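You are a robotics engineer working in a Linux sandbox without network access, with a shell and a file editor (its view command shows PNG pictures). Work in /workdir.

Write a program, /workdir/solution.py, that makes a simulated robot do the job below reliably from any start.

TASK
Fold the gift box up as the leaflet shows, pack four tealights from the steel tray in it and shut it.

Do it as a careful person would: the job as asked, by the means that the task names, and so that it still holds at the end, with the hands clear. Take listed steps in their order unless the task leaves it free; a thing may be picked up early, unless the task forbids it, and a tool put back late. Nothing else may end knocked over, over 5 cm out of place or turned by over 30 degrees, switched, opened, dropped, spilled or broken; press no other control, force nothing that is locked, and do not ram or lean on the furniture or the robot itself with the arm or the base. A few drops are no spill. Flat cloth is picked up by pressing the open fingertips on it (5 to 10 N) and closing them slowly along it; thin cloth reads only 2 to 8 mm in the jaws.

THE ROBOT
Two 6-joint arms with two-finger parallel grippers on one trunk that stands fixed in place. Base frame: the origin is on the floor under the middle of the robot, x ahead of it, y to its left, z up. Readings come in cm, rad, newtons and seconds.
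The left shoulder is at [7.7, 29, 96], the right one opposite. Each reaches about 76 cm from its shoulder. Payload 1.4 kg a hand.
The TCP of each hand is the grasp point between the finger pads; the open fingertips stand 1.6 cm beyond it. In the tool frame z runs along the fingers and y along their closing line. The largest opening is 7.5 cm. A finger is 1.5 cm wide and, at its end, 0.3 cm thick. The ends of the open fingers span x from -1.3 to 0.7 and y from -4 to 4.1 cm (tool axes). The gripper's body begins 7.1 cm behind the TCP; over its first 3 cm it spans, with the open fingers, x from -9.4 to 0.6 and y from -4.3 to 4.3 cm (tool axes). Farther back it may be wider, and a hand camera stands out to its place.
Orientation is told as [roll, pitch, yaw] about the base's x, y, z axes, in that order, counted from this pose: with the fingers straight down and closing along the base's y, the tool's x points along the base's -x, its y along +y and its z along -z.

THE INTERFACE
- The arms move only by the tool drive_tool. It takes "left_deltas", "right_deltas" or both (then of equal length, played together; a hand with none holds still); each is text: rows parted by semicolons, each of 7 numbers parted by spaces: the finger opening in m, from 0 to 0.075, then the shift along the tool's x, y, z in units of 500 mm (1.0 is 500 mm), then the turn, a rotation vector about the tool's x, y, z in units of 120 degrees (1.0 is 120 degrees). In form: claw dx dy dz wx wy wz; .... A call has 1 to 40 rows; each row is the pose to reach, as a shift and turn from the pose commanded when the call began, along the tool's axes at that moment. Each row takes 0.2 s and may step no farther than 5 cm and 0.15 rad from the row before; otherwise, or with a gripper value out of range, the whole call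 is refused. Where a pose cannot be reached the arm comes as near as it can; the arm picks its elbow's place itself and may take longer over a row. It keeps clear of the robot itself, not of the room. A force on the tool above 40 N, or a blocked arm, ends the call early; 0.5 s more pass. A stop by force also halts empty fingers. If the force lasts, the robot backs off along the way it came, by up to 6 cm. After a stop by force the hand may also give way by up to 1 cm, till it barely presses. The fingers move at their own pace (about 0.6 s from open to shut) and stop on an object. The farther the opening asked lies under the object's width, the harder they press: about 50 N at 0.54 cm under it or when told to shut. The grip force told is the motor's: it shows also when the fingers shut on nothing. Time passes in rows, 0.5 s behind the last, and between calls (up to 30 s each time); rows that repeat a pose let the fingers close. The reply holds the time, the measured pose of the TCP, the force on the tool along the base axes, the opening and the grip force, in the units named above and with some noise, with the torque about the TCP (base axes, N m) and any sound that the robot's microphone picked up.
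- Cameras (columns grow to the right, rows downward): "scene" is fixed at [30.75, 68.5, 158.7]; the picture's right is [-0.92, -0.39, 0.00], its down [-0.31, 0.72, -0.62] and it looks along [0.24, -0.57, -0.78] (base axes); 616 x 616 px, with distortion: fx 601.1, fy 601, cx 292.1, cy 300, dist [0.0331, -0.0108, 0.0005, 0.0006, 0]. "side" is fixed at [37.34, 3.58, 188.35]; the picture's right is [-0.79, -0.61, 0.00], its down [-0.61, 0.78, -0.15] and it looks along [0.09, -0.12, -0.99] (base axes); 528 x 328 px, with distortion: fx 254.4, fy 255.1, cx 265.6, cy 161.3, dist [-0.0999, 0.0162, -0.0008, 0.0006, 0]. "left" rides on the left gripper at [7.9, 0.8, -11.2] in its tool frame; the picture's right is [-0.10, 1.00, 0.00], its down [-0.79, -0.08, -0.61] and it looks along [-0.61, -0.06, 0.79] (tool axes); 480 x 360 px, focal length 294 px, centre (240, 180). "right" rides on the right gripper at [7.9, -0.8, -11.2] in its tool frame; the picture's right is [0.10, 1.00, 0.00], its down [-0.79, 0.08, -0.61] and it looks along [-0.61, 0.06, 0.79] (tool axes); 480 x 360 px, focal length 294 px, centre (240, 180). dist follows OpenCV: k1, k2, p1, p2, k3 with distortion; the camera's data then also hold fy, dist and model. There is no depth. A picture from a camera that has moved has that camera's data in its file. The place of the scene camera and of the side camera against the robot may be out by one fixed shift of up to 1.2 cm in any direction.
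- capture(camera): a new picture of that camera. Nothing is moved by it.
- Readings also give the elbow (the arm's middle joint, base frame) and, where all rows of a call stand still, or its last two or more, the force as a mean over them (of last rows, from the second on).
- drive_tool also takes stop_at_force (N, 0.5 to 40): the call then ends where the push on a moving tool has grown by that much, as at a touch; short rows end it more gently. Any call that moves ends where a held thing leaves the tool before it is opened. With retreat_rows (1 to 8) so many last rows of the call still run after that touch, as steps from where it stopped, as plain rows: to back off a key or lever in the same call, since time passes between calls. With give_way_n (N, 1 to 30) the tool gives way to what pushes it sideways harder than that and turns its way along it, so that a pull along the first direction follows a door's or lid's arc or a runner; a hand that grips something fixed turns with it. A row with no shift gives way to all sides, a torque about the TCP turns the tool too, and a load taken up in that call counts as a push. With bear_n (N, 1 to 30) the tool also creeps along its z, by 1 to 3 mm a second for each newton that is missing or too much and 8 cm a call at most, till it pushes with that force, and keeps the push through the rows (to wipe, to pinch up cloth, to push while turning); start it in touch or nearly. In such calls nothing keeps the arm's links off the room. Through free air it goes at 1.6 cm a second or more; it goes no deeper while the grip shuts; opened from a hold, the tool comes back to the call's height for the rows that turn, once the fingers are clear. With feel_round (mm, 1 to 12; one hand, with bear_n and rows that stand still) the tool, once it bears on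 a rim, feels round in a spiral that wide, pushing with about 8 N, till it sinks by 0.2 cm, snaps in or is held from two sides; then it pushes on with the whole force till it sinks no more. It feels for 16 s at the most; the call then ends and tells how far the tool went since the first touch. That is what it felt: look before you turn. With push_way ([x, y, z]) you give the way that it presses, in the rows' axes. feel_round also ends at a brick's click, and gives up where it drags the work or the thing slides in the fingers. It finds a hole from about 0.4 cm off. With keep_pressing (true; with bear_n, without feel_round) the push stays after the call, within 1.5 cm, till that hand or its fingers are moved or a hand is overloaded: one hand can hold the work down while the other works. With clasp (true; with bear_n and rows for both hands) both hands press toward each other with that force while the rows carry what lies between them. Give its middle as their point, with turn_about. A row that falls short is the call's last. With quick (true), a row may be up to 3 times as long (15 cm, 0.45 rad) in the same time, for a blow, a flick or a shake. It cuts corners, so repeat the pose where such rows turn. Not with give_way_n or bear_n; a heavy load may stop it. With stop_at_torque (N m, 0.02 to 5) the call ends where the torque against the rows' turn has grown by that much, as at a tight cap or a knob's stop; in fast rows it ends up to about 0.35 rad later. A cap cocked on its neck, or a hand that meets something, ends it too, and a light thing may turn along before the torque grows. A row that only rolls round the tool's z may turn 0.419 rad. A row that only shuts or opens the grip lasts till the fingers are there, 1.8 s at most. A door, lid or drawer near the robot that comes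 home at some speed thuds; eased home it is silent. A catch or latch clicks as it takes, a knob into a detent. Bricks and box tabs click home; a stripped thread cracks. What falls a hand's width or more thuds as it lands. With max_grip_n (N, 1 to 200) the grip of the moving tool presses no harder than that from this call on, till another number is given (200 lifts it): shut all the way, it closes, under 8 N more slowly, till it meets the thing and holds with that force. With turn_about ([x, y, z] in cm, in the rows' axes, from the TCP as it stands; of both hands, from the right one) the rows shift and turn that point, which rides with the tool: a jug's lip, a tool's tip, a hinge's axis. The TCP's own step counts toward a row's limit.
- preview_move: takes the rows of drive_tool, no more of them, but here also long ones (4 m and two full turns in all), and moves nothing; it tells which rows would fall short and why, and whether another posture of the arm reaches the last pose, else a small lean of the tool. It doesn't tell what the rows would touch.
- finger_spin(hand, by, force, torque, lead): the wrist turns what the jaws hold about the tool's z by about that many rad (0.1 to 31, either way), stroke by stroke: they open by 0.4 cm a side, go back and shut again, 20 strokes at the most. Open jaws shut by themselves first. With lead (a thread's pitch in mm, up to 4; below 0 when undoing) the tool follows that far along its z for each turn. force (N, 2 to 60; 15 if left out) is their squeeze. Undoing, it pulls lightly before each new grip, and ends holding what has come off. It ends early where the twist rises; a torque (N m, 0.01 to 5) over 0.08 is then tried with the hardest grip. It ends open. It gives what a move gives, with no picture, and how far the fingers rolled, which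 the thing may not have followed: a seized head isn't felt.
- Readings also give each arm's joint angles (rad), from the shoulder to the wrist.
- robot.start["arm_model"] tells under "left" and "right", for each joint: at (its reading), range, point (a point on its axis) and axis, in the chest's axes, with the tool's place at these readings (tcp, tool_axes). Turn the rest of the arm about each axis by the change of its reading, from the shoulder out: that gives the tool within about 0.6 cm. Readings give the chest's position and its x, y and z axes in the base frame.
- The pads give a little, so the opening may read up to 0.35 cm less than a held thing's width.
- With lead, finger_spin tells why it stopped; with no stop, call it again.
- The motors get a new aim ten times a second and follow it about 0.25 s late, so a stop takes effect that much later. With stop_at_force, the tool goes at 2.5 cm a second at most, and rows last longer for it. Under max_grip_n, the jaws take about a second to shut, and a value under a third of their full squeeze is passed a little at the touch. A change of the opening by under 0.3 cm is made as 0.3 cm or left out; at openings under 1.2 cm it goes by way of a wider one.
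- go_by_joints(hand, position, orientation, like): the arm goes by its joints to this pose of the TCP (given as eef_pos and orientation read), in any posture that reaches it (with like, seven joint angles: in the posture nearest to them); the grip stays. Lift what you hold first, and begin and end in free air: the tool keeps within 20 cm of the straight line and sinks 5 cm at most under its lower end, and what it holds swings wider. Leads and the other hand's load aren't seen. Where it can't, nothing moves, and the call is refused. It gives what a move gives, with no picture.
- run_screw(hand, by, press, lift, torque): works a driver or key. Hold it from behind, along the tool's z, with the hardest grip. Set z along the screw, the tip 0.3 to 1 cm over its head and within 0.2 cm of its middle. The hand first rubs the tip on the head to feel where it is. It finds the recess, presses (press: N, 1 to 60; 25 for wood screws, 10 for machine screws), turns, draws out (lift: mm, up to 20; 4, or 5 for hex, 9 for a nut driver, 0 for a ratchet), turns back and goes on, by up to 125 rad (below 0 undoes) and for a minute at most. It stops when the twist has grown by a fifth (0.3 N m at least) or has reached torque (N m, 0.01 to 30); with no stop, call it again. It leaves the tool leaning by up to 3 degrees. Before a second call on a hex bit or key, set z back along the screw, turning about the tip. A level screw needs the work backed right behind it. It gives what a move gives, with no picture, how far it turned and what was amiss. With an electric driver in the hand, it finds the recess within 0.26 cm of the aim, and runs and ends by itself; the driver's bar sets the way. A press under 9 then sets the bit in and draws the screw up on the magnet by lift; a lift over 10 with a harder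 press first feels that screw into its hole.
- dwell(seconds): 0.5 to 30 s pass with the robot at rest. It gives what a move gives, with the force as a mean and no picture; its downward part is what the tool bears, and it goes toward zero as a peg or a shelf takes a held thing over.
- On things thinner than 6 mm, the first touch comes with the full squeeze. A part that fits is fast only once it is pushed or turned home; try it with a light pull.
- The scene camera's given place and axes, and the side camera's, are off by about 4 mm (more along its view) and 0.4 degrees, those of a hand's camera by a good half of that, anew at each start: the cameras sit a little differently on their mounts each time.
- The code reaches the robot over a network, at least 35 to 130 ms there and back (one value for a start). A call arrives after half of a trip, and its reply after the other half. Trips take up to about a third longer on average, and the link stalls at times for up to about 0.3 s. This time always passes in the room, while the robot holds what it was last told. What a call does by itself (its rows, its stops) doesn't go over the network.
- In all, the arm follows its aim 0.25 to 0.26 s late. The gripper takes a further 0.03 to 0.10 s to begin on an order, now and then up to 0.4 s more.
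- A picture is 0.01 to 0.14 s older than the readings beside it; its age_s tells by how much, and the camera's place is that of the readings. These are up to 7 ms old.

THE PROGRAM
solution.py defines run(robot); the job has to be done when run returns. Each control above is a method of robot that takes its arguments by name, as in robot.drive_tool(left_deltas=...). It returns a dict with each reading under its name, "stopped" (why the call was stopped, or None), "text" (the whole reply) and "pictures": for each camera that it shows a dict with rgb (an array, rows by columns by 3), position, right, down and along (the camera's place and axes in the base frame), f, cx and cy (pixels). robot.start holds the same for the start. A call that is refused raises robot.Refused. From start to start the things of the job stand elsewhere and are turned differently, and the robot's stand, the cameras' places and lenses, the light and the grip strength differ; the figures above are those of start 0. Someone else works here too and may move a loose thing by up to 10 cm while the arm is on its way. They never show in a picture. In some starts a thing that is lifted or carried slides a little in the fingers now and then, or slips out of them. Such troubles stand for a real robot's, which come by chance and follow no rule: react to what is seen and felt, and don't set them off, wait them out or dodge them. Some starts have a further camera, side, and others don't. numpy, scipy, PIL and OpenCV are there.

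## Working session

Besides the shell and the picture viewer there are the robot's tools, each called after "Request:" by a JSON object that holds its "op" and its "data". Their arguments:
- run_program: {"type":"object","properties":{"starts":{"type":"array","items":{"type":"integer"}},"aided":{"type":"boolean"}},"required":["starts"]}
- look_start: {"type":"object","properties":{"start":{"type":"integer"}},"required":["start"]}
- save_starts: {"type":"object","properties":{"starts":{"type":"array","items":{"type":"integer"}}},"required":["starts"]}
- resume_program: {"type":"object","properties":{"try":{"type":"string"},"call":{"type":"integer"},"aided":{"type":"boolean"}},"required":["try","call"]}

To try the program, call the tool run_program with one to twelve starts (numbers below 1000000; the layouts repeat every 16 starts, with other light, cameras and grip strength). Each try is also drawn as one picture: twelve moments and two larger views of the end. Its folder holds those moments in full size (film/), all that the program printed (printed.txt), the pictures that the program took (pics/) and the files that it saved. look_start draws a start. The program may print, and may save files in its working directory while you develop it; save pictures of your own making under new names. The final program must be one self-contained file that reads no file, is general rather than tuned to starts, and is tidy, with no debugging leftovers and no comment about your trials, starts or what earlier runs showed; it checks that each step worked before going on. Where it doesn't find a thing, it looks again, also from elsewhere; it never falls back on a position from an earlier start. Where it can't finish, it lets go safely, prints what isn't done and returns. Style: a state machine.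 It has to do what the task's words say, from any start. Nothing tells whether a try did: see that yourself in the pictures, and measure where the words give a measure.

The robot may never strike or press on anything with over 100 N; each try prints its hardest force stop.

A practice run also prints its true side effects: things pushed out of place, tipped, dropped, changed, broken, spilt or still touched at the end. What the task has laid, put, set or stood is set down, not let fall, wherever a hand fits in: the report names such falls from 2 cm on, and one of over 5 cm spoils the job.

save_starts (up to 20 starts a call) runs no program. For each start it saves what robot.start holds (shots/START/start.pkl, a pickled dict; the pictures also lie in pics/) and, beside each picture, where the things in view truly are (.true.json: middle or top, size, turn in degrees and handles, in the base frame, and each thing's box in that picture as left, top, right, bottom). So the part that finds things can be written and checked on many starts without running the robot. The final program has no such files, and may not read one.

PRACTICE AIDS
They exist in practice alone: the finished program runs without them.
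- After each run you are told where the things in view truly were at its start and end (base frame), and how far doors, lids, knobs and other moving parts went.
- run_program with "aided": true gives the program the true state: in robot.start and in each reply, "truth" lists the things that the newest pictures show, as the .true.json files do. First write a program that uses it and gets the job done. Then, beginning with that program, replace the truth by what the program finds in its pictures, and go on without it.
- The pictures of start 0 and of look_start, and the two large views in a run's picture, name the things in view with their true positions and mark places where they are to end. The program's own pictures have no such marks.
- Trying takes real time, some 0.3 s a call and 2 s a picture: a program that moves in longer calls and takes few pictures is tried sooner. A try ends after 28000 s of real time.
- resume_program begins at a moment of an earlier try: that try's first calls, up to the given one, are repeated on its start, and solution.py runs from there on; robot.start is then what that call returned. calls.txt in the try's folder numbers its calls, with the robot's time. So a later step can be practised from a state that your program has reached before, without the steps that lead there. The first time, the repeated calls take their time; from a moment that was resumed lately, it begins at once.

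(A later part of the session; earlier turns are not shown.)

```bash
cd /workdir; ls; wc -l src/*.py dev.py solution.py; cat src/a_geometry.py src/b_box.py
```

```text
__pycache__
an1.py
an2.py
an3.py
an4.py
cam.py
dev.py
lib.py
mont.py
outline.py
pics
runs
shots
solution.py
src
start0
tab.py
v
vis.py
  152 src/a_geometry.py
  100 src/b_box.py
  127 src/c_pictures.py
  186 src/d_belief.py
  179 src/e_arms.py
   61 dev.py
   52 solution.py
  857 total
import cv2
import numpy as np
from scipy import ndimage
from scipy.spatial.transform import Rotation

# ---------------------------------------------------------------- geometry
# Lengths are in cm, forces in N; angles are in degrees unless they are joint angles.

HANDS = ("left", "right")
FINGERS_DOWN = np.diag([-1.0, 1.0, -1.0])


class Failed(Exception):
    """A step that cannot be finished."""


def rotation(vector):
    return cv2.Rodrigues(np.asarray(vector, float))[0]


def rotation_vector(matrix):
    return Rotation.from_matrix(matrix).as_rotvec()


def rx(degrees):
    return rotation([np.radians(degrees), 0, 0])


def ry(degrees):
    return rotation([0, np.radians(degrees), 0])


def rz(degrees):
    return rotation([0, 0, np.radians(degrees)])


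def sin(degrees):
    return np.sin(np.radians(degrees))


def cos(degrees):
    return np.cos(np.radians(degrees))


def wrap(degrees):
    return (degrees + 180) % 360 - 180


def pose(turn=None, place=(0, 0, 0)):
    m = np.eye(4)
    if turn is not None:
        m[:3, :3] = turn
    m[:3, 3] = place
    return m


def inverse(m):
    return pose(m[:3, :3].T, -m[:3, :3].T @ m[:3, 3])


def apply(m, points):
    return np.asarray(points, float) @ m[:3, :3].T + m[:3, 3]


def turn_about(vector, point):
    r = rotation(vector)
    return pose(r, point - r @ point)


def between(a, b, share):
    turn = rotation(share * rotation_vector(a[:3, :3].T @ b[:3, :3]))
    return pose(a[:3, :3] @ turn, a[:3, 3] + share * (b[:3, 3] - a[:3, 3]))


def apart(a, b):
    """Distance and angle (rad) between two poses."""
    return (np.linalg.norm(b[:3, 3] - a[:3, 3]),
            np.linalg.norm(rotation_vector(a[:3, :3].T @ b[:3, :3])))


def twists_at(axes, point):
    """Unit shifts along three axes (columns) and unit turns about them, through a point."""
    return np.block([[axes.T, np.zeros((3, 3))], [np.cross(point, axes.T), axes.T]])


def attitude(yaw, pitch=0.0, roll=0.0):
    """Tool axes. The fingers' sloping backs face `yaw`, the camera sits opposite;
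    a positive pitch leans the hand toward `yaw`, a positive roll toward `yaw` - 90."""
    return rz(yaw) @ ry(pitch) @ rx(roll) @ FINGERS_DOWN


# ---------------------------------------------------------------- arm kinematics

JOINTS = [0, 1, 3, 4, 5, 6]
TIP = pose(place=(0, 0, 1.6))  # the fingertips, seen from the TCP


class Chain:
    """Kinematics of one arm, up to the point between its fingertips."""

    def __init__(self, model, chest):
        self.zero = np.array(model["at"])[JOINTS]
        self.limits = np.array(model["range"])[JOINTS]
        self.points = apply(chest, np.array(model["point"])[JOINTS])
        axes = np.array(model["axis"])[JOINTS] @ chest[:3, :3].T
        self.axes = axes / np.linalg.norm(axes, axis=1)[:, None]
        tool = Rotation.from_matrix(np.array(model["tool_axes"]).T).as_matrix()
        self.home = chest @ pose(tool, model["tcp"]) @ TIP

    def forward(self, q):
        """The tip's pose, and a point on each joint's axis with that axis."""
        m, points, axes = np.eye(4), np.empty((6, 3)), np.empty((6, 3))
        for i in range(6):
            points[i] = m[:3, :3] @ self.points[i] + m[:3, 3]
            axes[i] = m[:3, :3] @ self.axes[i]
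            m = m @ turn_about(self.axes[i] * (q[i] - self.zero[i]), self.points[i])
        return m @ self.home, points, axes

    def tip(self, q):
        return self.forward(q)[0]

    def jacobian(self, q):
        m, points, axes = self.forward(q)
        return np.vstack([np.cross(axes, m[:3, 3] - points).T, axes.T])

    def guess(self, goal):
        offset = goal[:3, 3] - self.points[0]
        bearing = np.arctan2(offset[1], offset[0])
        fin = np.arctan2(-goal[1, 0], -goal[0, 0])
        roll = np.radians(wrap(np.degrees(fin - bearing)))
        return np.array([bearing, 0.7, 1.5, 0.9, 1.57, np.clip(roll, -2, 2)]) * [
            np.sign(self.axes[0][2]), 1, 1, 1, 1, -np.sign(self.axes[0][2])]

    def solve(self, goal, q, low, high):
        """Joint angles for a tip pose; at a joint's limit the place counts before the attitude."""
        weight = np.array([1, 1, 1, 4, 4, 4.0])
        q = np.clip(q, low, high)
        for _ in range(40):
            m, points, axes = self.forward(q)
            turn = cv2.Rodrigues(goal[:3, :3] @ m[:3, :3].T)[0].ravel()
            error = np.r_[goal[:3, 3] - m[:3, 3], turn] * weight
            jac = np.vstack([np.cross(axes, m[:3, 3] - points).T, axes.T]) * weight[:, None]
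            for _ in range(2):
                step = np.linalg.solve(jac.T @ jac + 0.05 * np.eye(6), jac.T @ error)
                held = ((q <= low) & (step < 0)) | ((q >= high) & (step > 0))
                if not held.any():
                    break
                jac[:, held] = 0
            if np.abs(step).max() < 2e-4:
                break
            q = np.clip(q + step * min(1, 0.3 / np.abs(step).max()), low, high)
        return q


# ---------------------------------------------------------------- the box's cut
# Box frame: origin under the middle of the floor, y toward the lid, z up.
# Panels of the +x side end in "+", their mirror images in "-".

CARD = 0.26
HALF_WIDTH, HALF_LENGTH, WALL = 8.15, 8.65, 4.77
EAR_CREASE, LID_CREASE, FLAP_CREASE, WING_CREASE = 8.32, 13.42, 29.72, 7.65


class Panel:
    """A convex piece of card, hinged on its parent; the outline lies in the flat blank."""

    def __init__(self, parent, pivot, axis, outline):
        self.parent = parent
        self.pivot = np.array([*pivot, CARD / 2])
        self.axis = np.array([*axis, 0.0])
        self.outline = np.array(outline, float)
        sides = np.roll(self.outline, -1, 0) - self.outline
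        outward = np.c_[sides[:, 1], -sides[:, 0], np.zeros(len(sides))]
        self.normals = np.vstack([outward, [0, 0, 1], [0, 0, -1]])
        self.levels = np.r_[(outward[:, :2] * self.outline).sum(1), CARD, 0]
        samples, tangents = [], []
        for corner, side in zip(self.outline, sides):
            length = np.linalg.norm(side)
            count = max(1, int(length / 0.55))
            samples += [[*(corner + side * (i + 0.5) / count), 0] for i in range(count)]
            tangents += [[*(side / length), 0]] * count
        self.samples, self.tangents = np.array(samples), np.array(tangents)


def cut_blank():
    def mirror(outline):
        return [(-x, y) for x, y in outline][::-1]

    def whole(half):
        return half + mirror(half)

    panels = {
        "floor": Panel(None, (0, 0), (1, 0), whole([(8.15, -8.65), (8.15, 8.65)])),
        "front": Panel("floor", (0, -8.65), (-1, 0), whole([(8.2, -13.42), (8.2, -8.65)])),
        "rim": Panel("front", (0, -13.42), (-1, 0), whole([(7.9, -14.1), (8.1, -13.42)])),
        "inner": Panel("rim", (0, -14.1), (-1, 0), whole([(7.55, -18.78), (7.85, -14.1)])),
        "back": Panel("floor", (0, 8.65), (1, 0), whole([(8.15, 8.65), (8.15, 13.42)])),
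        "lid": Panel("back", (0, 13.42), (1, 0), whole([(7.65, 13.42), (7.65, 29.72)])),
        "flap": Panel("lid", (0, 29.72), (1, 0), whole([(7.1, 29.72), (6.0, 33.55)])),
    }
    for s, tag in ((1, "+"), (-1, "-")):
        sided = list if s > 0 else mirror
        panels["side" + tag] = Panel("floor", (8.15 * s, 0), (0, -s), sided(
            [(8.15, -8.32), (12.9, -8.32), (12.9, 8.32), (8.15, 8.32)]))
        panels["front ear" + tag] = Panel("side" + tag, (0, -8.32), (-1, 0), sided(
            [(8.4, -14.3), (11.65, -14.3), (12.7, -12.3), (12.7, -8.32), (8.4, -8.32)]))
        panels["back ear" + tag] = Panel("side" + tag, (0, 8.32), (1, 0), sided(
            [(8.45, 8.32), (12.72, 8.32), (12.72, 11.9), (11.66, 13.78), (8.45, 13.78)]))
        panels["wing" + tag] = Panel("lid", (7.65 * s, 0), (0, -s), sided(
            [(7.65, 13.9), (8.95, 14.5), (10.0, 15.6), (10.85, 16.8), (11.66, 18.3),
             (11.66, 27.4), (7.65, 28.8)]))
    return panels


PANELS = cut_blank()
NAMES = list(PANELS)
HINGES = NAMES[1:]


def hangs_on(name, hinge):
    while name is not None and name != hinge:
        name = PANELS[name].parent
    return name is not None


MOVES_WITH = np.array([[hangs_on(name, hinge) for hinge in HINGES] for name in NAMES], float)


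def panel_poses(box, angles):
    poses = {}
    for name, panel in PANELS.items():
        if panel.parent is None:
            poses[name] = box
        else:
            fold = turn_about(panel.axis * np.radians(angles.get(name, 0.0)), panel.pivot)
            poses[name] = poses[panel.parent] @ fold
    return poses


def first_hits(poses, origin, directions):
    """For each ray the index of the first panel that it meets (or -1), and how far off."""
    depth, index = np.full(len(directions), 1e9), np.full(len(directions), -1)
    for i, (name, panel) in enumerate(PANELS.items()):
        local = inverse(poses[name])
        rate = directions @ local[:3, :3].T @ panel.normals.T
        rate[np.abs(rate) < 1e-9] = 1e-9
        crossing = (panel.levels - panel.normals @ apply(local, origin)) / rate
        enters = np.where(rate < 0, crossing, 0).max(1)
        leaves = np.where(rate > 0, crossing, 1e9).min(1)
        nearer = (enters < leaves) & (enters < depth)
        depth[nearer], index[nearer] = enters[nearer], i
    return index, depth
```

```bash
cd /workdir; cat src/c_pictures.py src/d_belief.py
```

```text
# ---------------------------------------------------------------- pictures

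class View:
    """A picture with its lens, and the arm readings that go with it."""

    def __init__(self, name, picture, joints, gaps):
        self.name, self.joints, self.gaps = name, joints, gaps
        self.rgb = picture["rgb"]
        axes = np.c_[picture["right"], picture["down"], picture["along"]]
        self.told = pose(Rotation.from_matrix(axes).as_matrix(), picture["position"])
        self.focal = np.array([picture["f"], picture.get("fy", picture["f"])])
        self.centre = np.array([picture["cx"], picture["cy"]]) - 0.5
        self.dist = picture.get("dist")
        light = np.log(cv2.GaussianBlur(self.rgb.astype(np.float32), (0, 0), 0.7) + 8)
        # Red over blue, red over green and brightness, all as logarithms.
        self.tones = np.dstack([light[..., 0] - light[..., 2], light[..., 0] - light[..., 1],
                                light.mean(-1)])
        self.card = self.card_tone()

    def card_tone(self):
        tones = self.tones.reshape(-1, 3)[::7]
        warm, red, bright = tones.T
        brown = (warm > 0.25) & (warm < 0.85) & (red > 0.08) & (red < 0.33) & (bright > 4.3)
        if brown.sum() < 30:
            return np.array([0.48, 0.18, 5.0])
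        tone = np.array([np.percentile(warm[brown], 70, method="nearest"), 0, 0])
        for _ in range(3):
            tone = np.median(tones[brown & (np.abs(warm - tone[0]) < 0.09)], 0)
        return tone

    def is_card(self, tones):
        warm, red, bright = np.moveaxis(tones - self.card, -1, 0)
        return (warm > -0.15) & (warm < 0.35) & (np.abs(red - 0.02) < 0.11) & (bright > -1.3)

    def distortion(self, xy):
        k1, k2, p1, p2, k3 = self.dist
        x, y = xy[..., 0], xy[..., 1]
        r = np.minimum(x * x + y * y, 3.0)
        gain = k1 * r + k2 * r ** 2 + k3 * r ** 3
        return np.stack([x * gain + 2 * p1 * x * y + p2 * (r + 2 * x * x),
                         y * gain + p1 * (r + 2 * y * y) + 2 * p2 * x * y], -1)

    def project(self, camera, points):
        local = apply(inverse(camera), points)
        xy = local[..., :2] / np.maximum(local[..., 2:], 1e-3)
        if self.dist is not None:
            xy = xy + self.distortion(xy)
        return np.where(local[..., 2:] > 1, xy * self.focal + self.centre, -1e4)

    def rays(self, camera, pixels):
        seen = xy = (np.asarray(pixels, float) - self.centre) / self.focal
        if self.dist is not None:
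            for _ in range(8):
                xy = seen - self.distortion(xy)
        return xy @ camera[:3, :2].T + camera[:3, 2]

    def inside(self, pixels, margin=4):
        size = np.array(self.rgb.shape[1::-1])
        return ((pixels > margin) & (pixels < size - 1 - margin)).all(-1)

    def sample(self, pixels):
        pixels = pixels.astype(np.float32)
        return cv2.remap(self.tones, pixels[..., 0], pixels[..., 1], cv2.INTER_LINEAR,
                         borderMode=cv2.BORDER_REPLICATE)

    def card_edges(self, camera, poses):
        """The card's edges that should show: points, pixels, outward normals in the picture,
        panel indices, and whether more card lies behind them."""
        parts = [(apply(poses[name], panel.samples), panel.tangents @ poses[name][:3, :3].T,
                  np.tile(poses[name][:3, 2], (len(panel.samples), 1)),
                  np.full(len(panel.samples), i)) for i, (name, panel) in enumerate(PANELS.items())]
        points, tangents, faces, index = (np.concatenate(part) for part in zip(*parts))
        sight = points - camera[:3, 3]
        from_above = (sight * faces).sum(1) < 0
        from_outside = (sight * np.cross(tangents, faces)).sum(1) < 0
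        points = points + faces * CARD * (from_above != from_outside)[:, None]
        pixels = self.project(camera, points)
        keep = self.inside(pixels)
        points, tangents, index, pixels, from_above = (
            a[keep] for a in (points, tangents, index, pixels, from_above))
        along = self.project(camera, points + 0.05 * tangents) - pixels
        along /= np.linalg.norm(along, axis=1)[:, None] + 1e-9
        normals = np.c_[-along[:, 1], along[:, 0]] * np.where(from_above, 1, -1)[:, None]
        probes = np.vstack([pixels + step * normals for step in (-1.0, 2.5, 5.0)])
        hit, depth = (a.reshape(3, -1)
                      for a in first_hits(poses, camera[:3, 3], self.rays(camera, probes)))
        free = (hit[1] < 0) & (hit[2] < 0)
        backed = (hit[1] >= 0) & (hit[2] >= 0) & (depth[1] > depth[0] + 2.0)
        keep = (hit[0] == index) & (free | backed)
        return points[keep], pixels[keep], normals[keep], index[keep], backed[keep]

    def find_edges(self, pixels, normals, backed, reach):
        """How far along its normal each edge is found, and whether it is found."""
        steps = np.arange(-reach - 3, reach + 3.01, 0.5)
        lines = pixels[:, None] + steps[:, None] * normals[:, None]
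        along = np.c_[-normals[:, 1], normals[:, 0]][:, None]
        tones = sum(self.sample(lines + k * along) for k in (-1.5, 0, 1.5)) / 3
        near = (tones[:, :-12] + tones[:, 2:-10]) / 2
        far = (tones[:, 12:] + tones[:, 10:-2]) / 2
        change = tones[:, 8:-4] - tones[:, 4:-8]
        steps = steps[6:-6]
        onto_table = (self.is_card(near) & (near[..., 0] - far[..., 0] > 0.1)
                      & (far[..., 2] > self.card[2] - 0.7))
        onto_card = self.is_card(near) & self.is_card(far)
        score = np.where(backed[:, None], onto_card * np.abs(change[..., 2]) * 1.4,
                         onto_table * (change[..., 2] - 0.8 * change[..., 0]))
        best = np.argmax(score * (1 - 0.4 * (steps / reach) ** 2), 1)
        peak = np.clip(best, 1, len(steps) - 2)
        a, b, c = (score[np.arange(len(pixels)), peak + k] for k in (-1, 0, 1))
        fine = np.clip(0.5 * (c - a) / np.maximum(2 * b - a - c, 1e-6), -0.5, 0.5)
        return steps[peak] + 0.5 * fine, (best == peak) & (b > 0.1)

    def find_fingertip(self, expected):
        """The end of a dark finger that enters the picture from below, or None."""
        left, top = np.round(expected).astype(int) - 16
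        bright = self.tones[top:top + 40, left:left + 33, 2]
        dark, ground = np.percentile(bright[-6:], 20), np.median(bright[:8])
        if ground - dark < 0.7 or bright[:5].min() < ground - 0.35:
            return None
        labels, _ = ndimage.label(np.exp(bright) < (np.exp(dark) + np.exp(ground)) / 2)
        rows, columns = np.nonzero(labels == np.bincount(labels[-1][labels[-1] > 0]).argmax())
        end = columns[rows <= rows.min() + 3]
        if np.ptp(end) > 13:
            return None
        return np.array([left + end.mean(), top + rows.min() - 0.5])


# ---------------------------------------------------------------- belief

class Belief:
    """An iterated Kalman filter over the box's place, its creases, the table's height,
    and the errors of the joint readings and of the cameras' mounts."""

    PLACE, TABLE, ANGLES, JITTER = slice(0, 3), 3, slice(4, 18), slice(18, 24)
    OFFSETS = {"left": slice(24, 30), "right": slice(30, 36)}
    MOUNTS = {"left": slice(36, 42), "right": slice(42, 48),
              "scene": slice(48, 54), "side": slice(54, 60)}
    JITTER_SPREAD = [0.1] * 3 + [0.004] * 3

    def __init__(self, chains):
        self.chains = chains
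        self.x = np.zeros(60)
        spread = np.zeros(60)
        spread[self.PLACE], spread[self.TABLE] = [2, 2, 0.05], 2.0
        spread[self.ANGLES], spread[self.JITTER] = 0.002, self.JITTER_SPREAD
        for hand in HANDS:
            spread[self.OFFSETS[hand]] = np.radians([1.0, 2.0, 2.5, 3.5, 2.0, 2.5])
            spread[self.MOUNTS[hand]] = [0.2, 0.2, 0.3] + [0.005] * 3
        for name in ("scene", "side"):
            spread[self.MOUNTS[name]] = [0.8, 0.8, 1.0] + [0.007] * 3
        self.cov = np.diag(spread ** 2)

    # -- what is believed

    @property
    def table(self):
        return self.x[self.TABLE]

    @property
    def box(self):
        return pose(rotation([0, 0, self.x[2]]), [self.x[0], self.x[1], self.table])

    @property
    def angles(self):
        return dict(zip(HINGES, np.degrees(self.x[self.ANGLES])))

    def poses(self):
        return panel_poses(self.box, self.angles)

    def doubt(self, hinge):
        i = self.ANGLES.start + HINGES.index(hinge)
        return np.degrees(np.sqrt(self.cov[i, i]))

    def offsets(self, hand):
        return self.x[self.OFFSETS[hand]]

    def camera(self, view):
        """The camera's pose, and how each unknown would move it."""
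        twists = np.zeros((len(self.x), 6))
        mount, jitter = self.x[self.MOUNTS[view.name]], self.x[self.JITTER]
        camera = view.told @ pose(rotation(mount[3:]), mount[:3])
        if view.name in HANDS:
            chain, q = self.chains[view.name], view.joints[view.name]
            tip, points, axes = chain.forward(q + self.offsets(view.name))
            camera = tip @ pose(rotation(jitter[3:]), jitter[:3]) @ inverse(chain.tip(q)) @ camera
            twists[self.OFFSETS[view.name]] = np.c_[np.cross(points, axes), axes]
            twists[self.JITTER] = twists_at(tip[:3, :3], tip[:3, 3])
        twists[self.MOUNTS[view.name]] = twists_at(camera[:3, :3], camera[:3, 3])
        return camera, twists

    # -- what is expected after a deed

    def reset(self, index, value, spread):
        self.x[index] = value
        self.cov[index, :] = self.cov[:, index] = 0
        index = np.arange(len(self.x))[index]
        self.cov[index, index] = np.square(spread)

    def expect_angle(self, hinge, degrees, spread):
        self.reset(self.ANGLES.start + HINGES.index(hinge), np.radians(degrees), np.radians(spread))

    def expect_shift(self, spread, degrees, box=None):
        if box is not None:
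            self.x[self.PLACE] = box[0, 3], box[1, 3], np.arctan2(box[1, 0], box[0, 0])
        self.cov[:3, :3] += np.diag([spread, spread, np.radians(degrees)]) ** 2

    # -- what is measured

    def measure(self, jacobian, residual, noise):
        jacobian = np.atleast_2d(jacobian)
        total = jacobian @ self.cov @ jacobian.T + noise ** 2 * np.eye(len(jacobian))
        gain = np.linalg.solve(total, jacobian @ self.cov).T
        self.x += gain @ np.atleast_1d(residual)
        self.cov -= gain @ jacobian @ self.cov
        self.cov = (self.cov + self.cov.T) / 2

    def see_fingertips(self, view):
        """The hand's own fingertips show how its camera sits."""
        half = view.gaps[view.name] / 2
        for y in ([0.0] if half < 0.05 else [-half - 0.17, half + 0.17] if half > 2 else []):
            tip = self.chains[view.name].tip(view.joints[view.name])
            corner = apply(tip, [0.62, y, -0.1])
            mount = self.x[self.MOUNTS[view.name]]

            def pixel(m):
                return view.project(view.told @ pose(rotation(m[3:]), m[:3]), corner)

            found = view.find_fingertip(pixel(mount))
            if found is not None:
                jacobian = np.zeros((2, len(self.x)))
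                jacobian[:, self.MOUNTS[view.name]] = np.transpose(
                    [(pixel(mount + 1e-3 * e) - pixel(mount)) / 1e-3 for e in np.eye(6)])
                self.measure(jacobian, found - pixel(mount), 1.5)

    def hidden(self, view, camera, points):
        """Which points lie behind an arm, or behind the viewing hand's own fingers."""
        hidden = np.zeros(len(points), bool)
        sight = points - camera[:3, 3]
        for hand in HANDS:
            if hand == view.name:
                continue
            centres, radii = arm_spheres(self.chains[hand], view.joints[hand] + self.offsets(hand))
            centres = centres - camera[:3, 3]
            share = np.clip(sight @ centres.T / (sight ** 2).sum(1)[:, None], 0, 1)
            miss = np.linalg.norm(sight[:, None] * share[..., None] - centres, axis=2)
            hidden |= (miss < radii).any(1)
        return hidden

    def edge_rows(self, view):
        """The edges that should show, with how each unknown would move them in the picture."""
        camera, camera_twists = self.camera(view)
        poses = self.poses()
        edges = view.card_edges(camera, poses)
        clear = ~self.hidden(view, camera, edges[0])
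        points, pixels, normals, index, backed = (a[clear] for a in edges)
        slope = np.stack([((view.project(camera, points + 0.01 * e) - pixels) * normals).sum(1)
                          for e in np.eye(3)], 1) / 0.01
        lever = np.c_[slope, np.cross(points, slope)]
        jacobian = -lever @ camera_twists.T
        jacobian[:, :4] = lever @ twists_at(np.eye(3), self.box[:3, 3])[[0, 1, 5, 2]].T
        axes = np.array([poses[h][:3, :3] @ PANELS[h].axis for h in HINGES])
        pivots = np.array([apply(poses[h], PANELS[h].pivot) for h in HINGES])
        jacobian[:, self.ANGLES] = lever @ np.c_[np.cross(pivots, axes), axes].T * MOVES_WITH[index]
        noise = np.hypot(1.0, 0.15 * np.linalg.norm(slope, axis=1)) * np.where(backed, 1.5, 1)
        return pixels, normals, index, backed, jacobian, noise

    def see(self, view):
        """Fit the card's edges in a picture. Returns, per panel, the edge points that agree
        with the fit and those that should show."""
        if view.name in HANDS:
            self.see_fingertips(view)
        self.reset(self.JITTER, 0, self.JITTER_SPREAD)
        prior, information, cov = self.x.copy(), np.linalg.inv(self.cov), self.cov
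        for widest in (45, 32, 22, 15, 10, 7, 5, 3, 3):
            pixels, normals, index, backed, jacobian, noise = self.edge_rows(view)
            if len(pixels) < 6:
                self.x = prior
                return np.zeros(len(NAMES)), np.zeros(len(NAMES))
            doubt = np.sqrt(((jacobian @ self.cov) * jacobian).sum(1))
            reach = int(np.clip(3 * np.percentile(doubt, 90), 3, widest))
            offsets, found = view.find_edges(pixels, normals, backed, reach)
            found &= np.abs(offsets) < 3 * doubt + 3
            width = np.minimum(3 * doubt + 3, reach)
            step = np.zeros(len(prior))
            for share in (1, 0.6, 0.4, 0.3):
                miss = offsets - jacobian @ step
                weight = (found / (1 + (miss / (share * width)) ** 2) ** 2
                          / np.maximum(noise, width / 3) ** 2)
                cov = np.linalg.inv(information + jacobian.T @ (jacobian * weight[:, None]))
                step = cov @ (jacobian.T @ (weight * offsets) - information @ (self.x - prior))
            self.x += step
        self.cov = (cov + cov.T) / 2
        agree = found & (np.abs(offsets - jacobian @ step) < 1.5)
        return (np.bincount(index[agree], minlength=len(NAMES)),
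                np.bincount(index, minlength=len(NAMES)))


# Spheres that cover the hand: x, y, z from the fingertips, and a radius.
HAND_SPHERES = np.array([
    (-0.5, 0, -1, 1.3), (-1.5, 0, -3.5, 2.5), (-2, 0, -7, 3.5), (-6.5, 0, -7, 3.5),
    (-2, 3, -9, 3), (-2, -3, -9, 3), (-7, 3, -9, 3), (-7, -3, -9, 3),
    (-4.4, 0, -13, 3.5), (-4.4, 0, -17, 3.8), (2, 0, -12.8, 1.2), (5, 0, -12.8, 1.2),
    (7.9, 0, -12.8, 2.2)])


def arm_spheres(chain, q):
    tip, points, _ = chain.forward(q)
    links = [a + (b - a) * share for a, b in zip(points[1:4], points[2:5])
             for share in np.linspace(0, 1, 6)]
    return (np.vstack([apply(tip, HAND_SPHERES[:, :3]), links]),
            np.r_[HAND_SPHERES[:, 3], np.full(len(links), 4.5)])
```

```bash
cd /workdir; cat src/e_arms.py dev.py; cat solution.py; cat mont.py cam.py
```

```text
# ---------------------------------------------------------------- moving the arms

STIFFNESS = np.array([80, 80, 80, 12, 10, 10.0])  # of the joints, N m per rad
DEAD_BAND = np.array([0.006, 0.024, 0.016, 0.026, 0.019, 0.016])  # from their friction, rad


class Stop:
    """A place on a hand's way: the tip's pose, the opening, and the force to push with
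    at a point that lies `aside` along the fingers' closing line."""

    def __init__(self, tip, gap=None, force=(0, 0, 0), speed=2.5, aside=0.0):
        self.tip, self.gap, self.speed = tip, gap, speed
        self.force = np.r_[force, np.cross(aside * tip[:3, 1], force)]


class Arm:
    """Turns ways of the true fingertips into commands that allow for the joints' offsets,
    friction and softness."""

    def __init__(self, hand, chain, belief, reply):
        self.hand, self.chain, self.belief = hand, chain, belief
        self.read(reply)
        self.command = chain.tip(self.joints)
        self.aim, self.lead = self.joints.copy(), np.zeros(6)
        self.gap, self.force = self.opening, np.zeros(6)

    def read(self, reply):
        self.joints = np.array(reply[self.hand + "_joint angles"])[JOINTS]
        self.opening = reply[self.hand + "_finger_gap"]
        self.squeeze = reply[self.hand + "_grip_force"]

    @property
    def tip(self):
        return self.chain.tip(self.joints + self.belief.offsets(self.hand))

    @property
    def aimed_tip(self):
        return self.chain.tip(self.aim + self.belief.offsets(self.hand))

    def solve(self, tip, near=None):
        """The joint readings at which the true fingertips stand at a pose."""
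        offsets = self.belief.offsets(self.hand)
        low, high = self.chain.limits.T + offsets + [[0.06], [-0.06]]
        low[2] = max(low[2], 0.5)
        start = self.chain.guess(tip) if near is None else near + offsets
        return self.chain.solve(tip, start, low, high) - offsets

    def shortfall(self, tip):
        return apart(tip, self.chain.tip(self.solve(tip) + self.belief.offsets(self.hand)))

    def steps(self, stops):
        """Joint aims, openings and forces, one for each row."""
        tip, q, gap, force, steps = self.aimed_tip, self.aim, self.gap, self.force, []
        for stop in stops:
            end_gap = gap if stop.gap is None else stop.gap
            distance, angle = apart(tip, stop.tip)
            count = int(np.ceil(max(distance / stop.speed, angle / min(0.13, 0.1 * stop.speed),
                                    abs(end_gap - gap) / 2.5,
                                    np.linalg.norm(stop.force[:3] - force[:3]) / 4, 0.1) - 0.05))
            for i in range(1, count + 1):
                share = i / count
                q = self.solve(between(tip, stop.tip, share), q)
                steps.append((q, gap + share * (end_gap - gap), force + share * (stop.force - force)))
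            tip, gap, force = stop.tip, end_gap, stop.force
        return steps

    def command_for(self, q, lead, force):
        torque = self.chain.jacobian(q).T @ force / 100
        low, high = self.chain.limits.T + [[0.005], [-0.005]]
        return self.chain.tip(np.clip(q + lead + torque / STIFFNESS, low, high))

    def commands(self, steps):
        """Lead each joint by its dead band in the way that it goes."""
        rows = []
        for q, gap, force in steps:
            rate = np.clip((q - self.aim) / 0.003, -1, 1)
            self.lead = rate * DEAD_BAND + (1 - np.abs(rate)) * self.lead * 0.7
            self.aim, self.gap, self.force = q, gap, force
            rows.append((self.command_for(q, self.lead, force), gap))
        return rows

    def correction(self):
        """A row that takes up what the joints still lack of their aims."""
        lack = self.aim - self.joints
        onward = np.sign(lack) * np.maximum(np.sign(lack) * self.lead + np.abs(lack), DEAD_BAND)
        self.lead = np.where(np.abs(lack) > 0.003, np.clip(onward, -2 * DEAD_BAND, 2 * DEAD_BAND),
                             0.5 * self.lead)
        return [(self.command_for(self.aim, self.lead, self.force), self.gap)]


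class Stopped(Exception):
    """A move that the robot cut short."""


class Body:
    """The robot: both arms and the cameras."""

    def __init__(self, robot):
        self.robot = robot
        start = robot.start
        chest = pose(np.array(start["chest axes"]).T, start["chest position"])
        chains = {hand: Chain(start["arm_model"][hand], chest) for hand in HANDS}
        self.belief = Belief(chains)
        self.arms = {hand: Arm(hand, chains[hand], self.belief, start) for hand in HANDS}
        self.fixed_cameras = [name for name in start["pictures"] if name not in HANDS]
        self.heard = ""

    def call(self, control, **arguments):
        reply = getattr(self.robot, control)(**arguments)
        if "left_joint angles" in reply:
            for arm in self.arms.values():
                arm.read(reply)
        self.heard += "".join(line for line in reply["text"].split("\n") if "sound" in line)
        return reply

    def view(self, name):
        picture = self.call("capture", camera=name)["pictures"][name]
        return View(name, picture, {hand: arm.joints for hand, arm in self.arms.items()},
                    {hand: arm.opening for hand, arm in self.arms.items()})

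    def wait(self, seconds):
        self.call("dwell", seconds=seconds)

    def play(self, rows, **options):
        """Send rows (tip pose, opening) for one hand or both, split where they step too far."""
        length = max(len(r) for r in rows.values())
        rows = {hand: r + r[-1:] * (length - len(r)) for hand, r in rows.items()}
        last = {hand: self.arms[hand].command for hand in rows}
        fine = {hand: [] for hand in rows}
        to_tcp = inverse(TIP)
        for i in range(length):
            spans = [apart(last[hand] @ to_tcp, rows[hand][i][0] @ to_tcp) for hand in rows]
            parts = int(max(max(d / 4.7, a / 0.147) for d, a in spans)) + 1
            for hand in rows:
                tip, gap = rows[hand][i]
                fine[hand] += [(between(last[hand], tip, (k + 1) / parts), gap) for k in range(parts)]
                last[hand] = tip
        for first in range(0, len(next(iter(fine.values()))), 40):
            texts = {}
            for hand, all_rows in fine.items():
                origin, lines = inverse(self.arms[hand].command @ to_tcp), []
                for tip, gap in all_rows[first:first + 40]:
                    delta = origin @ tip @ to_tcp
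                    numbers = np.r_[np.clip(gap, 0, 7.5) / 100, delta[:3, 3] / 50,
                                    rotation_vector(delta[:3, :3]) / np.radians(120)]
                    lines.append(" ".join(f"{n:.6f}" for n in numbers))
                    self.arms[hand].command = tip
                texts[hand + "_deltas"] = "; ".join(lines)
            reply = self.call("drive_tool", **texts, **options)
            if reply["stopped"]:
                raise Stopped(reply["stopped"])

    def move(self, hand, *stops, **options):
        self.move_both({hand: stops}, **options)

    def move_both(self, ways, **options):
        self.play({hand: self.arms[hand].commands(self.arms[hand].steps(stops))
                   for hand, stops in ways.items()}, **options)

    def settle(self, hand, tolerance=0.2, tries=3):
        """Bring a hand that is in free air to where it was sent."""
        arm = self.arms[hand]
        for _ in range(tries):
            if apart(arm.tip, arm.aimed_tip)[0] < tolerance:
                break
            self.play({hand: arm.correction()})

    def swing(self, hand, tip):
        """Go by the joints; this also makes the robot's own aim known again."""
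        arm = self.arms[hand]
        q = arm.solve(tip)
        command = arm.chain.tip(q)
        tcp = command @ inverse(TIP)
        self.call("go_by_joints", hand=hand, position=tcp[:3, 3].tolist(),
                  orientation=Rotation.from_matrix(tcp[:3, :3] @ FINGERS_DOWN).as_euler("xyz").tolist(),
                  like=np.insert(q, 2, 0).tolist())
        arm.command, arm.aim, arm.lead, arm.force = command, q, np.zeros(6), np.zeros(6)
"""Development helpers (not part of the solution)."""
import glob, pickle, os, sys
SRC=''.join(open(f).read() for f in sorted(glob.glob('/workdir/src/*.py')))
exec(compile(SRC,'/workdir/v/all.py','exec'),globals())
open('/workdir/v/all.py','w').write(SRC)
np.set_printoptions(linewidth=220,suppress=True,precision=2)
TRUE={'front wall':'front','wall top':'rim','inner wall':'inner','back wall':'back','lid':'lid','lid flap':'flap','right side':'side+','left side':'side-','right front ear':'front ear+','left front ear':'front ear-','right back ear':'back ear+','left back ear':'back ear-','right lid wing':'wing+','left lid wing':'wing-'}
def short(n): return n.replace('front ear','fe').replace('back ear','be').replace('side','s').replace('wing','w')
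class Spy:
    """Wraps the robot: counts calls, keeps the truth."""
    def __init__(s,robot,n=0):
        s.r=robot; s.start=robot.start; s.Refused=robot.Refused; s.n=n; s.truth={}; s.lights=[]; s.last=robot.start; s.note(robot.start)
    def note(s,r):
        if 't' in r: s.last=r
        for t in r.get('truth') or []: s.truth[t['name']]=dict(t,n=s.n)
        if r.get('truth'): s.lights=[t for t in r['truth'] if t['name']=='tealight']
        txt=[l for l in r.get('text','').split('\n') if any(w in l for w in('short','sound','stop','clear'))]
        if txt or r.get('stopped'): print('   [%d] !!'%s.n,r.get('stopped'),txt)
    def __getattr__(s,k):
        def f(**a):
            s.n+=1; r=getattr(s.r,k)(**a); s.note(r); return r
        return f
    def angles(s): return ' '.join('%s=%.1f%s'%(short(TRUE[n[9:]]),t['now'],'' if t['n']==s.n else '?') for n,t in sorted(s.truth.items()) if 'now' in t and abs(t['now'])>0.5)
    def box(s):
        b=s.truth.get('gift box'); return '' if not b else '%s %.0f tilt %s'%(b['centre'],b['yaw'],b['tilt'])
def draw(belief,view,k=1):
    im=cv2.resize(view.rgb[:,:,::-1],None,fx=k,fy=k,interpolation=cv2.INTER_CUBIC).copy()
    pix,nor,idx,backed,_,_=belief.edge_rows(view)
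    if len(pix):
        off,ok=view.find_edges(pix,nor,backed,3); ok&=np.abs(off)<1.5
        for a,c,o in zip(pix,backed,ok): cv2.circle(im,tuple(((a+.5)*k*8).astype(int)-4),9,((255,0,0) if c else (0,160,0)) if o else (0,0,255),-1,cv2.LINE_AA,3)
    return im
def say(body,hand,tag=''):
    a=body.arms[hand]; I=inverse(body.belief.box); p=(I@a.tip)[:3,3]; d=(I@a.aimed_tip)[:3,3]; spy=body.robot
    r=np.degrees(I[:3,:3]@rotation_vector(a.tip[:3,:3]@a.aimed_tip[:3,:3].T))
    print('[%d] %-12s %s tip %s err %s rot %s gap %.2f grip %.1f | %s | %s'%(spy.n,tag,hand[0],p,p-d,np.round(r),a.opening,a.squeeze,spy.angles(),spy.box()))
def look(body,name,tag='',k=1):
    v=body.view(name); b=body.belief; ag,sh=b.see(v)
    cv2.imwrite('fit_%03d_%s.png'%(body.robot.n,name),draw(b,v,k))
    print('[%d] look %s %s %d/%d box %s %.1f table %.2f | %s'%(body.robot.n,name,tag,ag.sum(),sh.sum(),b.x[:2],np.degrees(b.x[2]),b.table,' '.join('%s=%.0f~%.0f'%(short(h),a,b.doubt(h)) for h,a in b.angles.items() if abs(a)>2)))
    return v
def save(obj,body,name):
    r=body.robot; body.robot=None
    pickle.dump((obj,body,r.n,r.truth),open(name+'.pkl','wb')); body.robot=r; print('CHECKPOINT',name,'call',r.n)
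def restore(path,robot):
    obj,body,n,truth=pickle.load(open(path,'rb')); body.robot=Spy(robot,n); body.robot.truth={**truth,**body.robot.truth}; return obj,body
START=int(os.getcwd().split('start')[-1]) if 'start' in os.getcwd() else -1
if START>=0: sys.stdout=open('log.txt','w',buffering=1)
def rebase(b,robot,n):
    """Continue with an older belief from a later moment."""
    b.robot.n=n
    for h,a in b.arms.items():
        a.read(robot.start); a.gap=a.opening
        if a.tip[2,3]>b.belief.table+2: b.swing(h,a.tip)
NAME={v:'gift box '+k for k,v in TRUE.items()}
def crease_frame(be,name,along):
    """x: inward, z: up, origin on the table under the crease."""
    p=PANELS[name]; out=np.cross([0,0,1],p.axis)
    m=pose(np.c_[-out,np.cross([0,0,1],-out),[0,0,1]],[*p.pivot[:2],0])
    m[:3,3]+=np.abs(p.axis)*along
    return be.poses()[p.parent]@m
import sys; sys.path.insert(0,'/workdir')
from dev import *
def run(robot):
    _,b=restore('/workdir/runs/008_start4/pre.pkl',robot); be=b.belief; spy=b.robot
    L,R=HANDS; a=b.arms[L]
    def rounds(name,along,r,yaw,pitch,N=14,P=24,push=0,hold=0,D=7.0):
        ang=lambda: spy.truth[NAME[name]]['now']
        def relook():
            C=crease_frame(be,name,along)
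            b.move(L,Stop(C@pose(attitude(yaw,0),[-1,0,8]),7.5)); be.expect_shift(0.5,2)
            if NAME[name] in spy.truth: be.expect_angle(name,ang(),2)
            look(b,L)
        relook()
        for k in range(6):
            C=crease_frame(be,name,along); a0=max(ang(),0); d=D-r*cos(a0)
            side=np.sign((attitude(yaw)[:,1])[0])
            def pinch(t,g,P,share=1.0,gap=None,v=1.0,f=0):
                return Stop(C@pose(ry(t)@attitude(yaw,pitch),[d-g/2*cos(t),0,0.26+g/2*sin(t)]),gap,C[:3,:3]@[f,0,-P],v,side*g/2*share)
            b.move(L,Stop(C@pose(attitude(yaw,pitch),[d-3.75,0,1+r*sin(a0)]),7.5)); b.settle(L)
            b.move(L,pinch(-2,7.5,0,v=0.7),pinch(-2,7.5,P,0.4))
            rows=a.commands(a.steps([pinch(-2,D,P,0.7)]*5)); rows=[(q[0],0) for q in rows]
            b.play({L:rows},max_grip_n=N); g0=a.opening; a.gap=g0-0.6
            d=g0-r*cos(a0); out='%s round %d a0 %.1f g0 %.2f N %.1f:'%(name,k,a0,g0,a.squeeze)
            ov=r*sin(a0)
            def geom(A):
                x,z=d+r*cos(A),r*sin(A); c=np.hypot(x,z)
                return np.degrees(np.arctan2(z,x)-np.arcsin(ov/c))-2*max(0,1-A/30),np.sqrt(c*c-ov*ov)
            top=10.5+2.5*a0 if a0<6 else 80
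            ok=True
            for A in (np.linspace(a0,top,3)[1:] if top<80 else [18,26,34,42,50,60,70,80]):
                t,g=geom(A); b.move(L,pinch(t,g,P,gap=g-0.6,f=push)); out+=' %.0f:%.1f(%.2f/%.2f,%.1f)'%(A,ang(),a.opening,g,a.squeeze)
                if a.squeeze<1: ok=False; break
            if ok and top==80:
                for g in np.arange(g-1,0.5,-0.8):
                    b.move(L,pinch(t,g,P,gap=g,f=push)); out+=' g%.1f:%.1f(%.2f,%.1f)'%(g,ang(),a.opening,a.squeeze)
                b.view(L); b.wait(hold); out+=' held %.1f'%ang()
                a.gap=a.opening; b.move(L,pinch(t,6.5,P*0.6,gap=6.5,v=0.4),pinch(t,6.5,0))
                m=pinch(t,6.5,0); m.tip=m.tip@pose(place=(0,0,-5)); b.move(L,m)
                print(out,'-> rest %.1f'%ang(),spy.box()); relook(); return
            if ok:
                b.wait(hold) if hold else None
                t,g=geom(a0+0.5*(top-8-a0)+2); b.move(L,pinch(t,g,P,f=push,v=0.3)); out+=' back %.1f'%ang()
            a.gap=a.opening; b.move(L,pinch(t,g,5,gap=7.5)); b.move(L,Stop(C@pose(attitude(yaw,pitch),[d-3.75,0,3]),7.5))
            print(out,'-> rest %.1f'%ang(),spy.box())
            if not ok or k%2: relook()
    rounds('side-',0,4.75,90,0,push=4,hold=10)
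    b.move(L,Stop(be.box@pose(attitude(90),[-6,12,12]),7.5))
    save(None,b,'s1')
    rounds('wing-',22,4.0,90,-15,push=4,hold=10)
    save(None,b,'w1')
    b.move(L,Stop(be.box@pose(attitude(90),[0,-5,14]),7.5))
    rounds('rim',0,5.36,-90,0,push=4,hold=10)
import sys, cv2, numpy as np
# mont.py out cols scale files...
out,cols,k=sys.argv[1],int(sys.argv[2]),float(sys.argv[3]); ims=[]
for f in sys.argv[4:]:
    im=cv2.resize(cv2.imread(f),None,fx=k,fy=k,interpolation=cv2.INTER_CUBIC if k>1 else cv2.INTER_AREA)
    cv2.putText(im,f.split('/')[-1][:-4],(4,14),0,0.5,(0,255,255),1); ims.append(im)
H=max(i.shape[0] for i in ims); W=max(i.shape[1] for i in ims); rows=-(-len(ims)//cols)
o=np.zeros((rows*H,cols*W,3),np.uint8)
for n,i in enumerate(ims): o[n//cols*H:n//cols*H+i.shape[0],n%cols*W:n%cols*W+i.shape[1]]=i
cv2.imwrite(out,o)
import numpy as np, cv2, pickle, json, glob
def project(p,P):
    P=np.asarray(P,float)-p['position']
    z=P@np.asarray(p['along']); x=P@np.asarray(p['right'])/z; y=P@np.asarray(p['down'])/z
    if 'dist' in p:
        k1,k2,p1,p2,k3=p['dist']; r=x*x+y*y; g=1+k1*r+k2*r*r+k3*r**3
        x,y=x*g+2*p1*x*y+p2*(r+2*x*x),y*g+p1*(r+2*y*y)+2*p2*x*y
    u=np.stack([p['f']*x+p['cx'],p.get('fy',p['f'])*y+p['cy']],-1)
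    u[z<=0]=-1e4
    return u
def topdown(p,z=74,xr=(5,100),yr=(-60,90),k=3.3):
    xs=np.arange(xr[1],xr[0],-1/k); ys=np.arange(yr[1],yr[0],-1/k)
    X,Y=np.meshgrid(xs,ys,indexing='ij')
    u=project(p,np.stack([X,Y,X*0+z],-1)).astype(np.float32)
    return cv2.remap(p['rgb'],u[...,0],u[...,1],cv2.INTER_LINEAR)
def load(s): return pickle.load(open(f'/workdir/shots/{s}/start.pkl','rb'))
def loadpic(f):
    p=json.load(open(f.replace('.png','.json')))
    for k in ('position','right','down','along'): p[k]=np.array(p[k])
    p['rgb']=cv2.imread(f)[:,:,::-1].copy()
    return p
```

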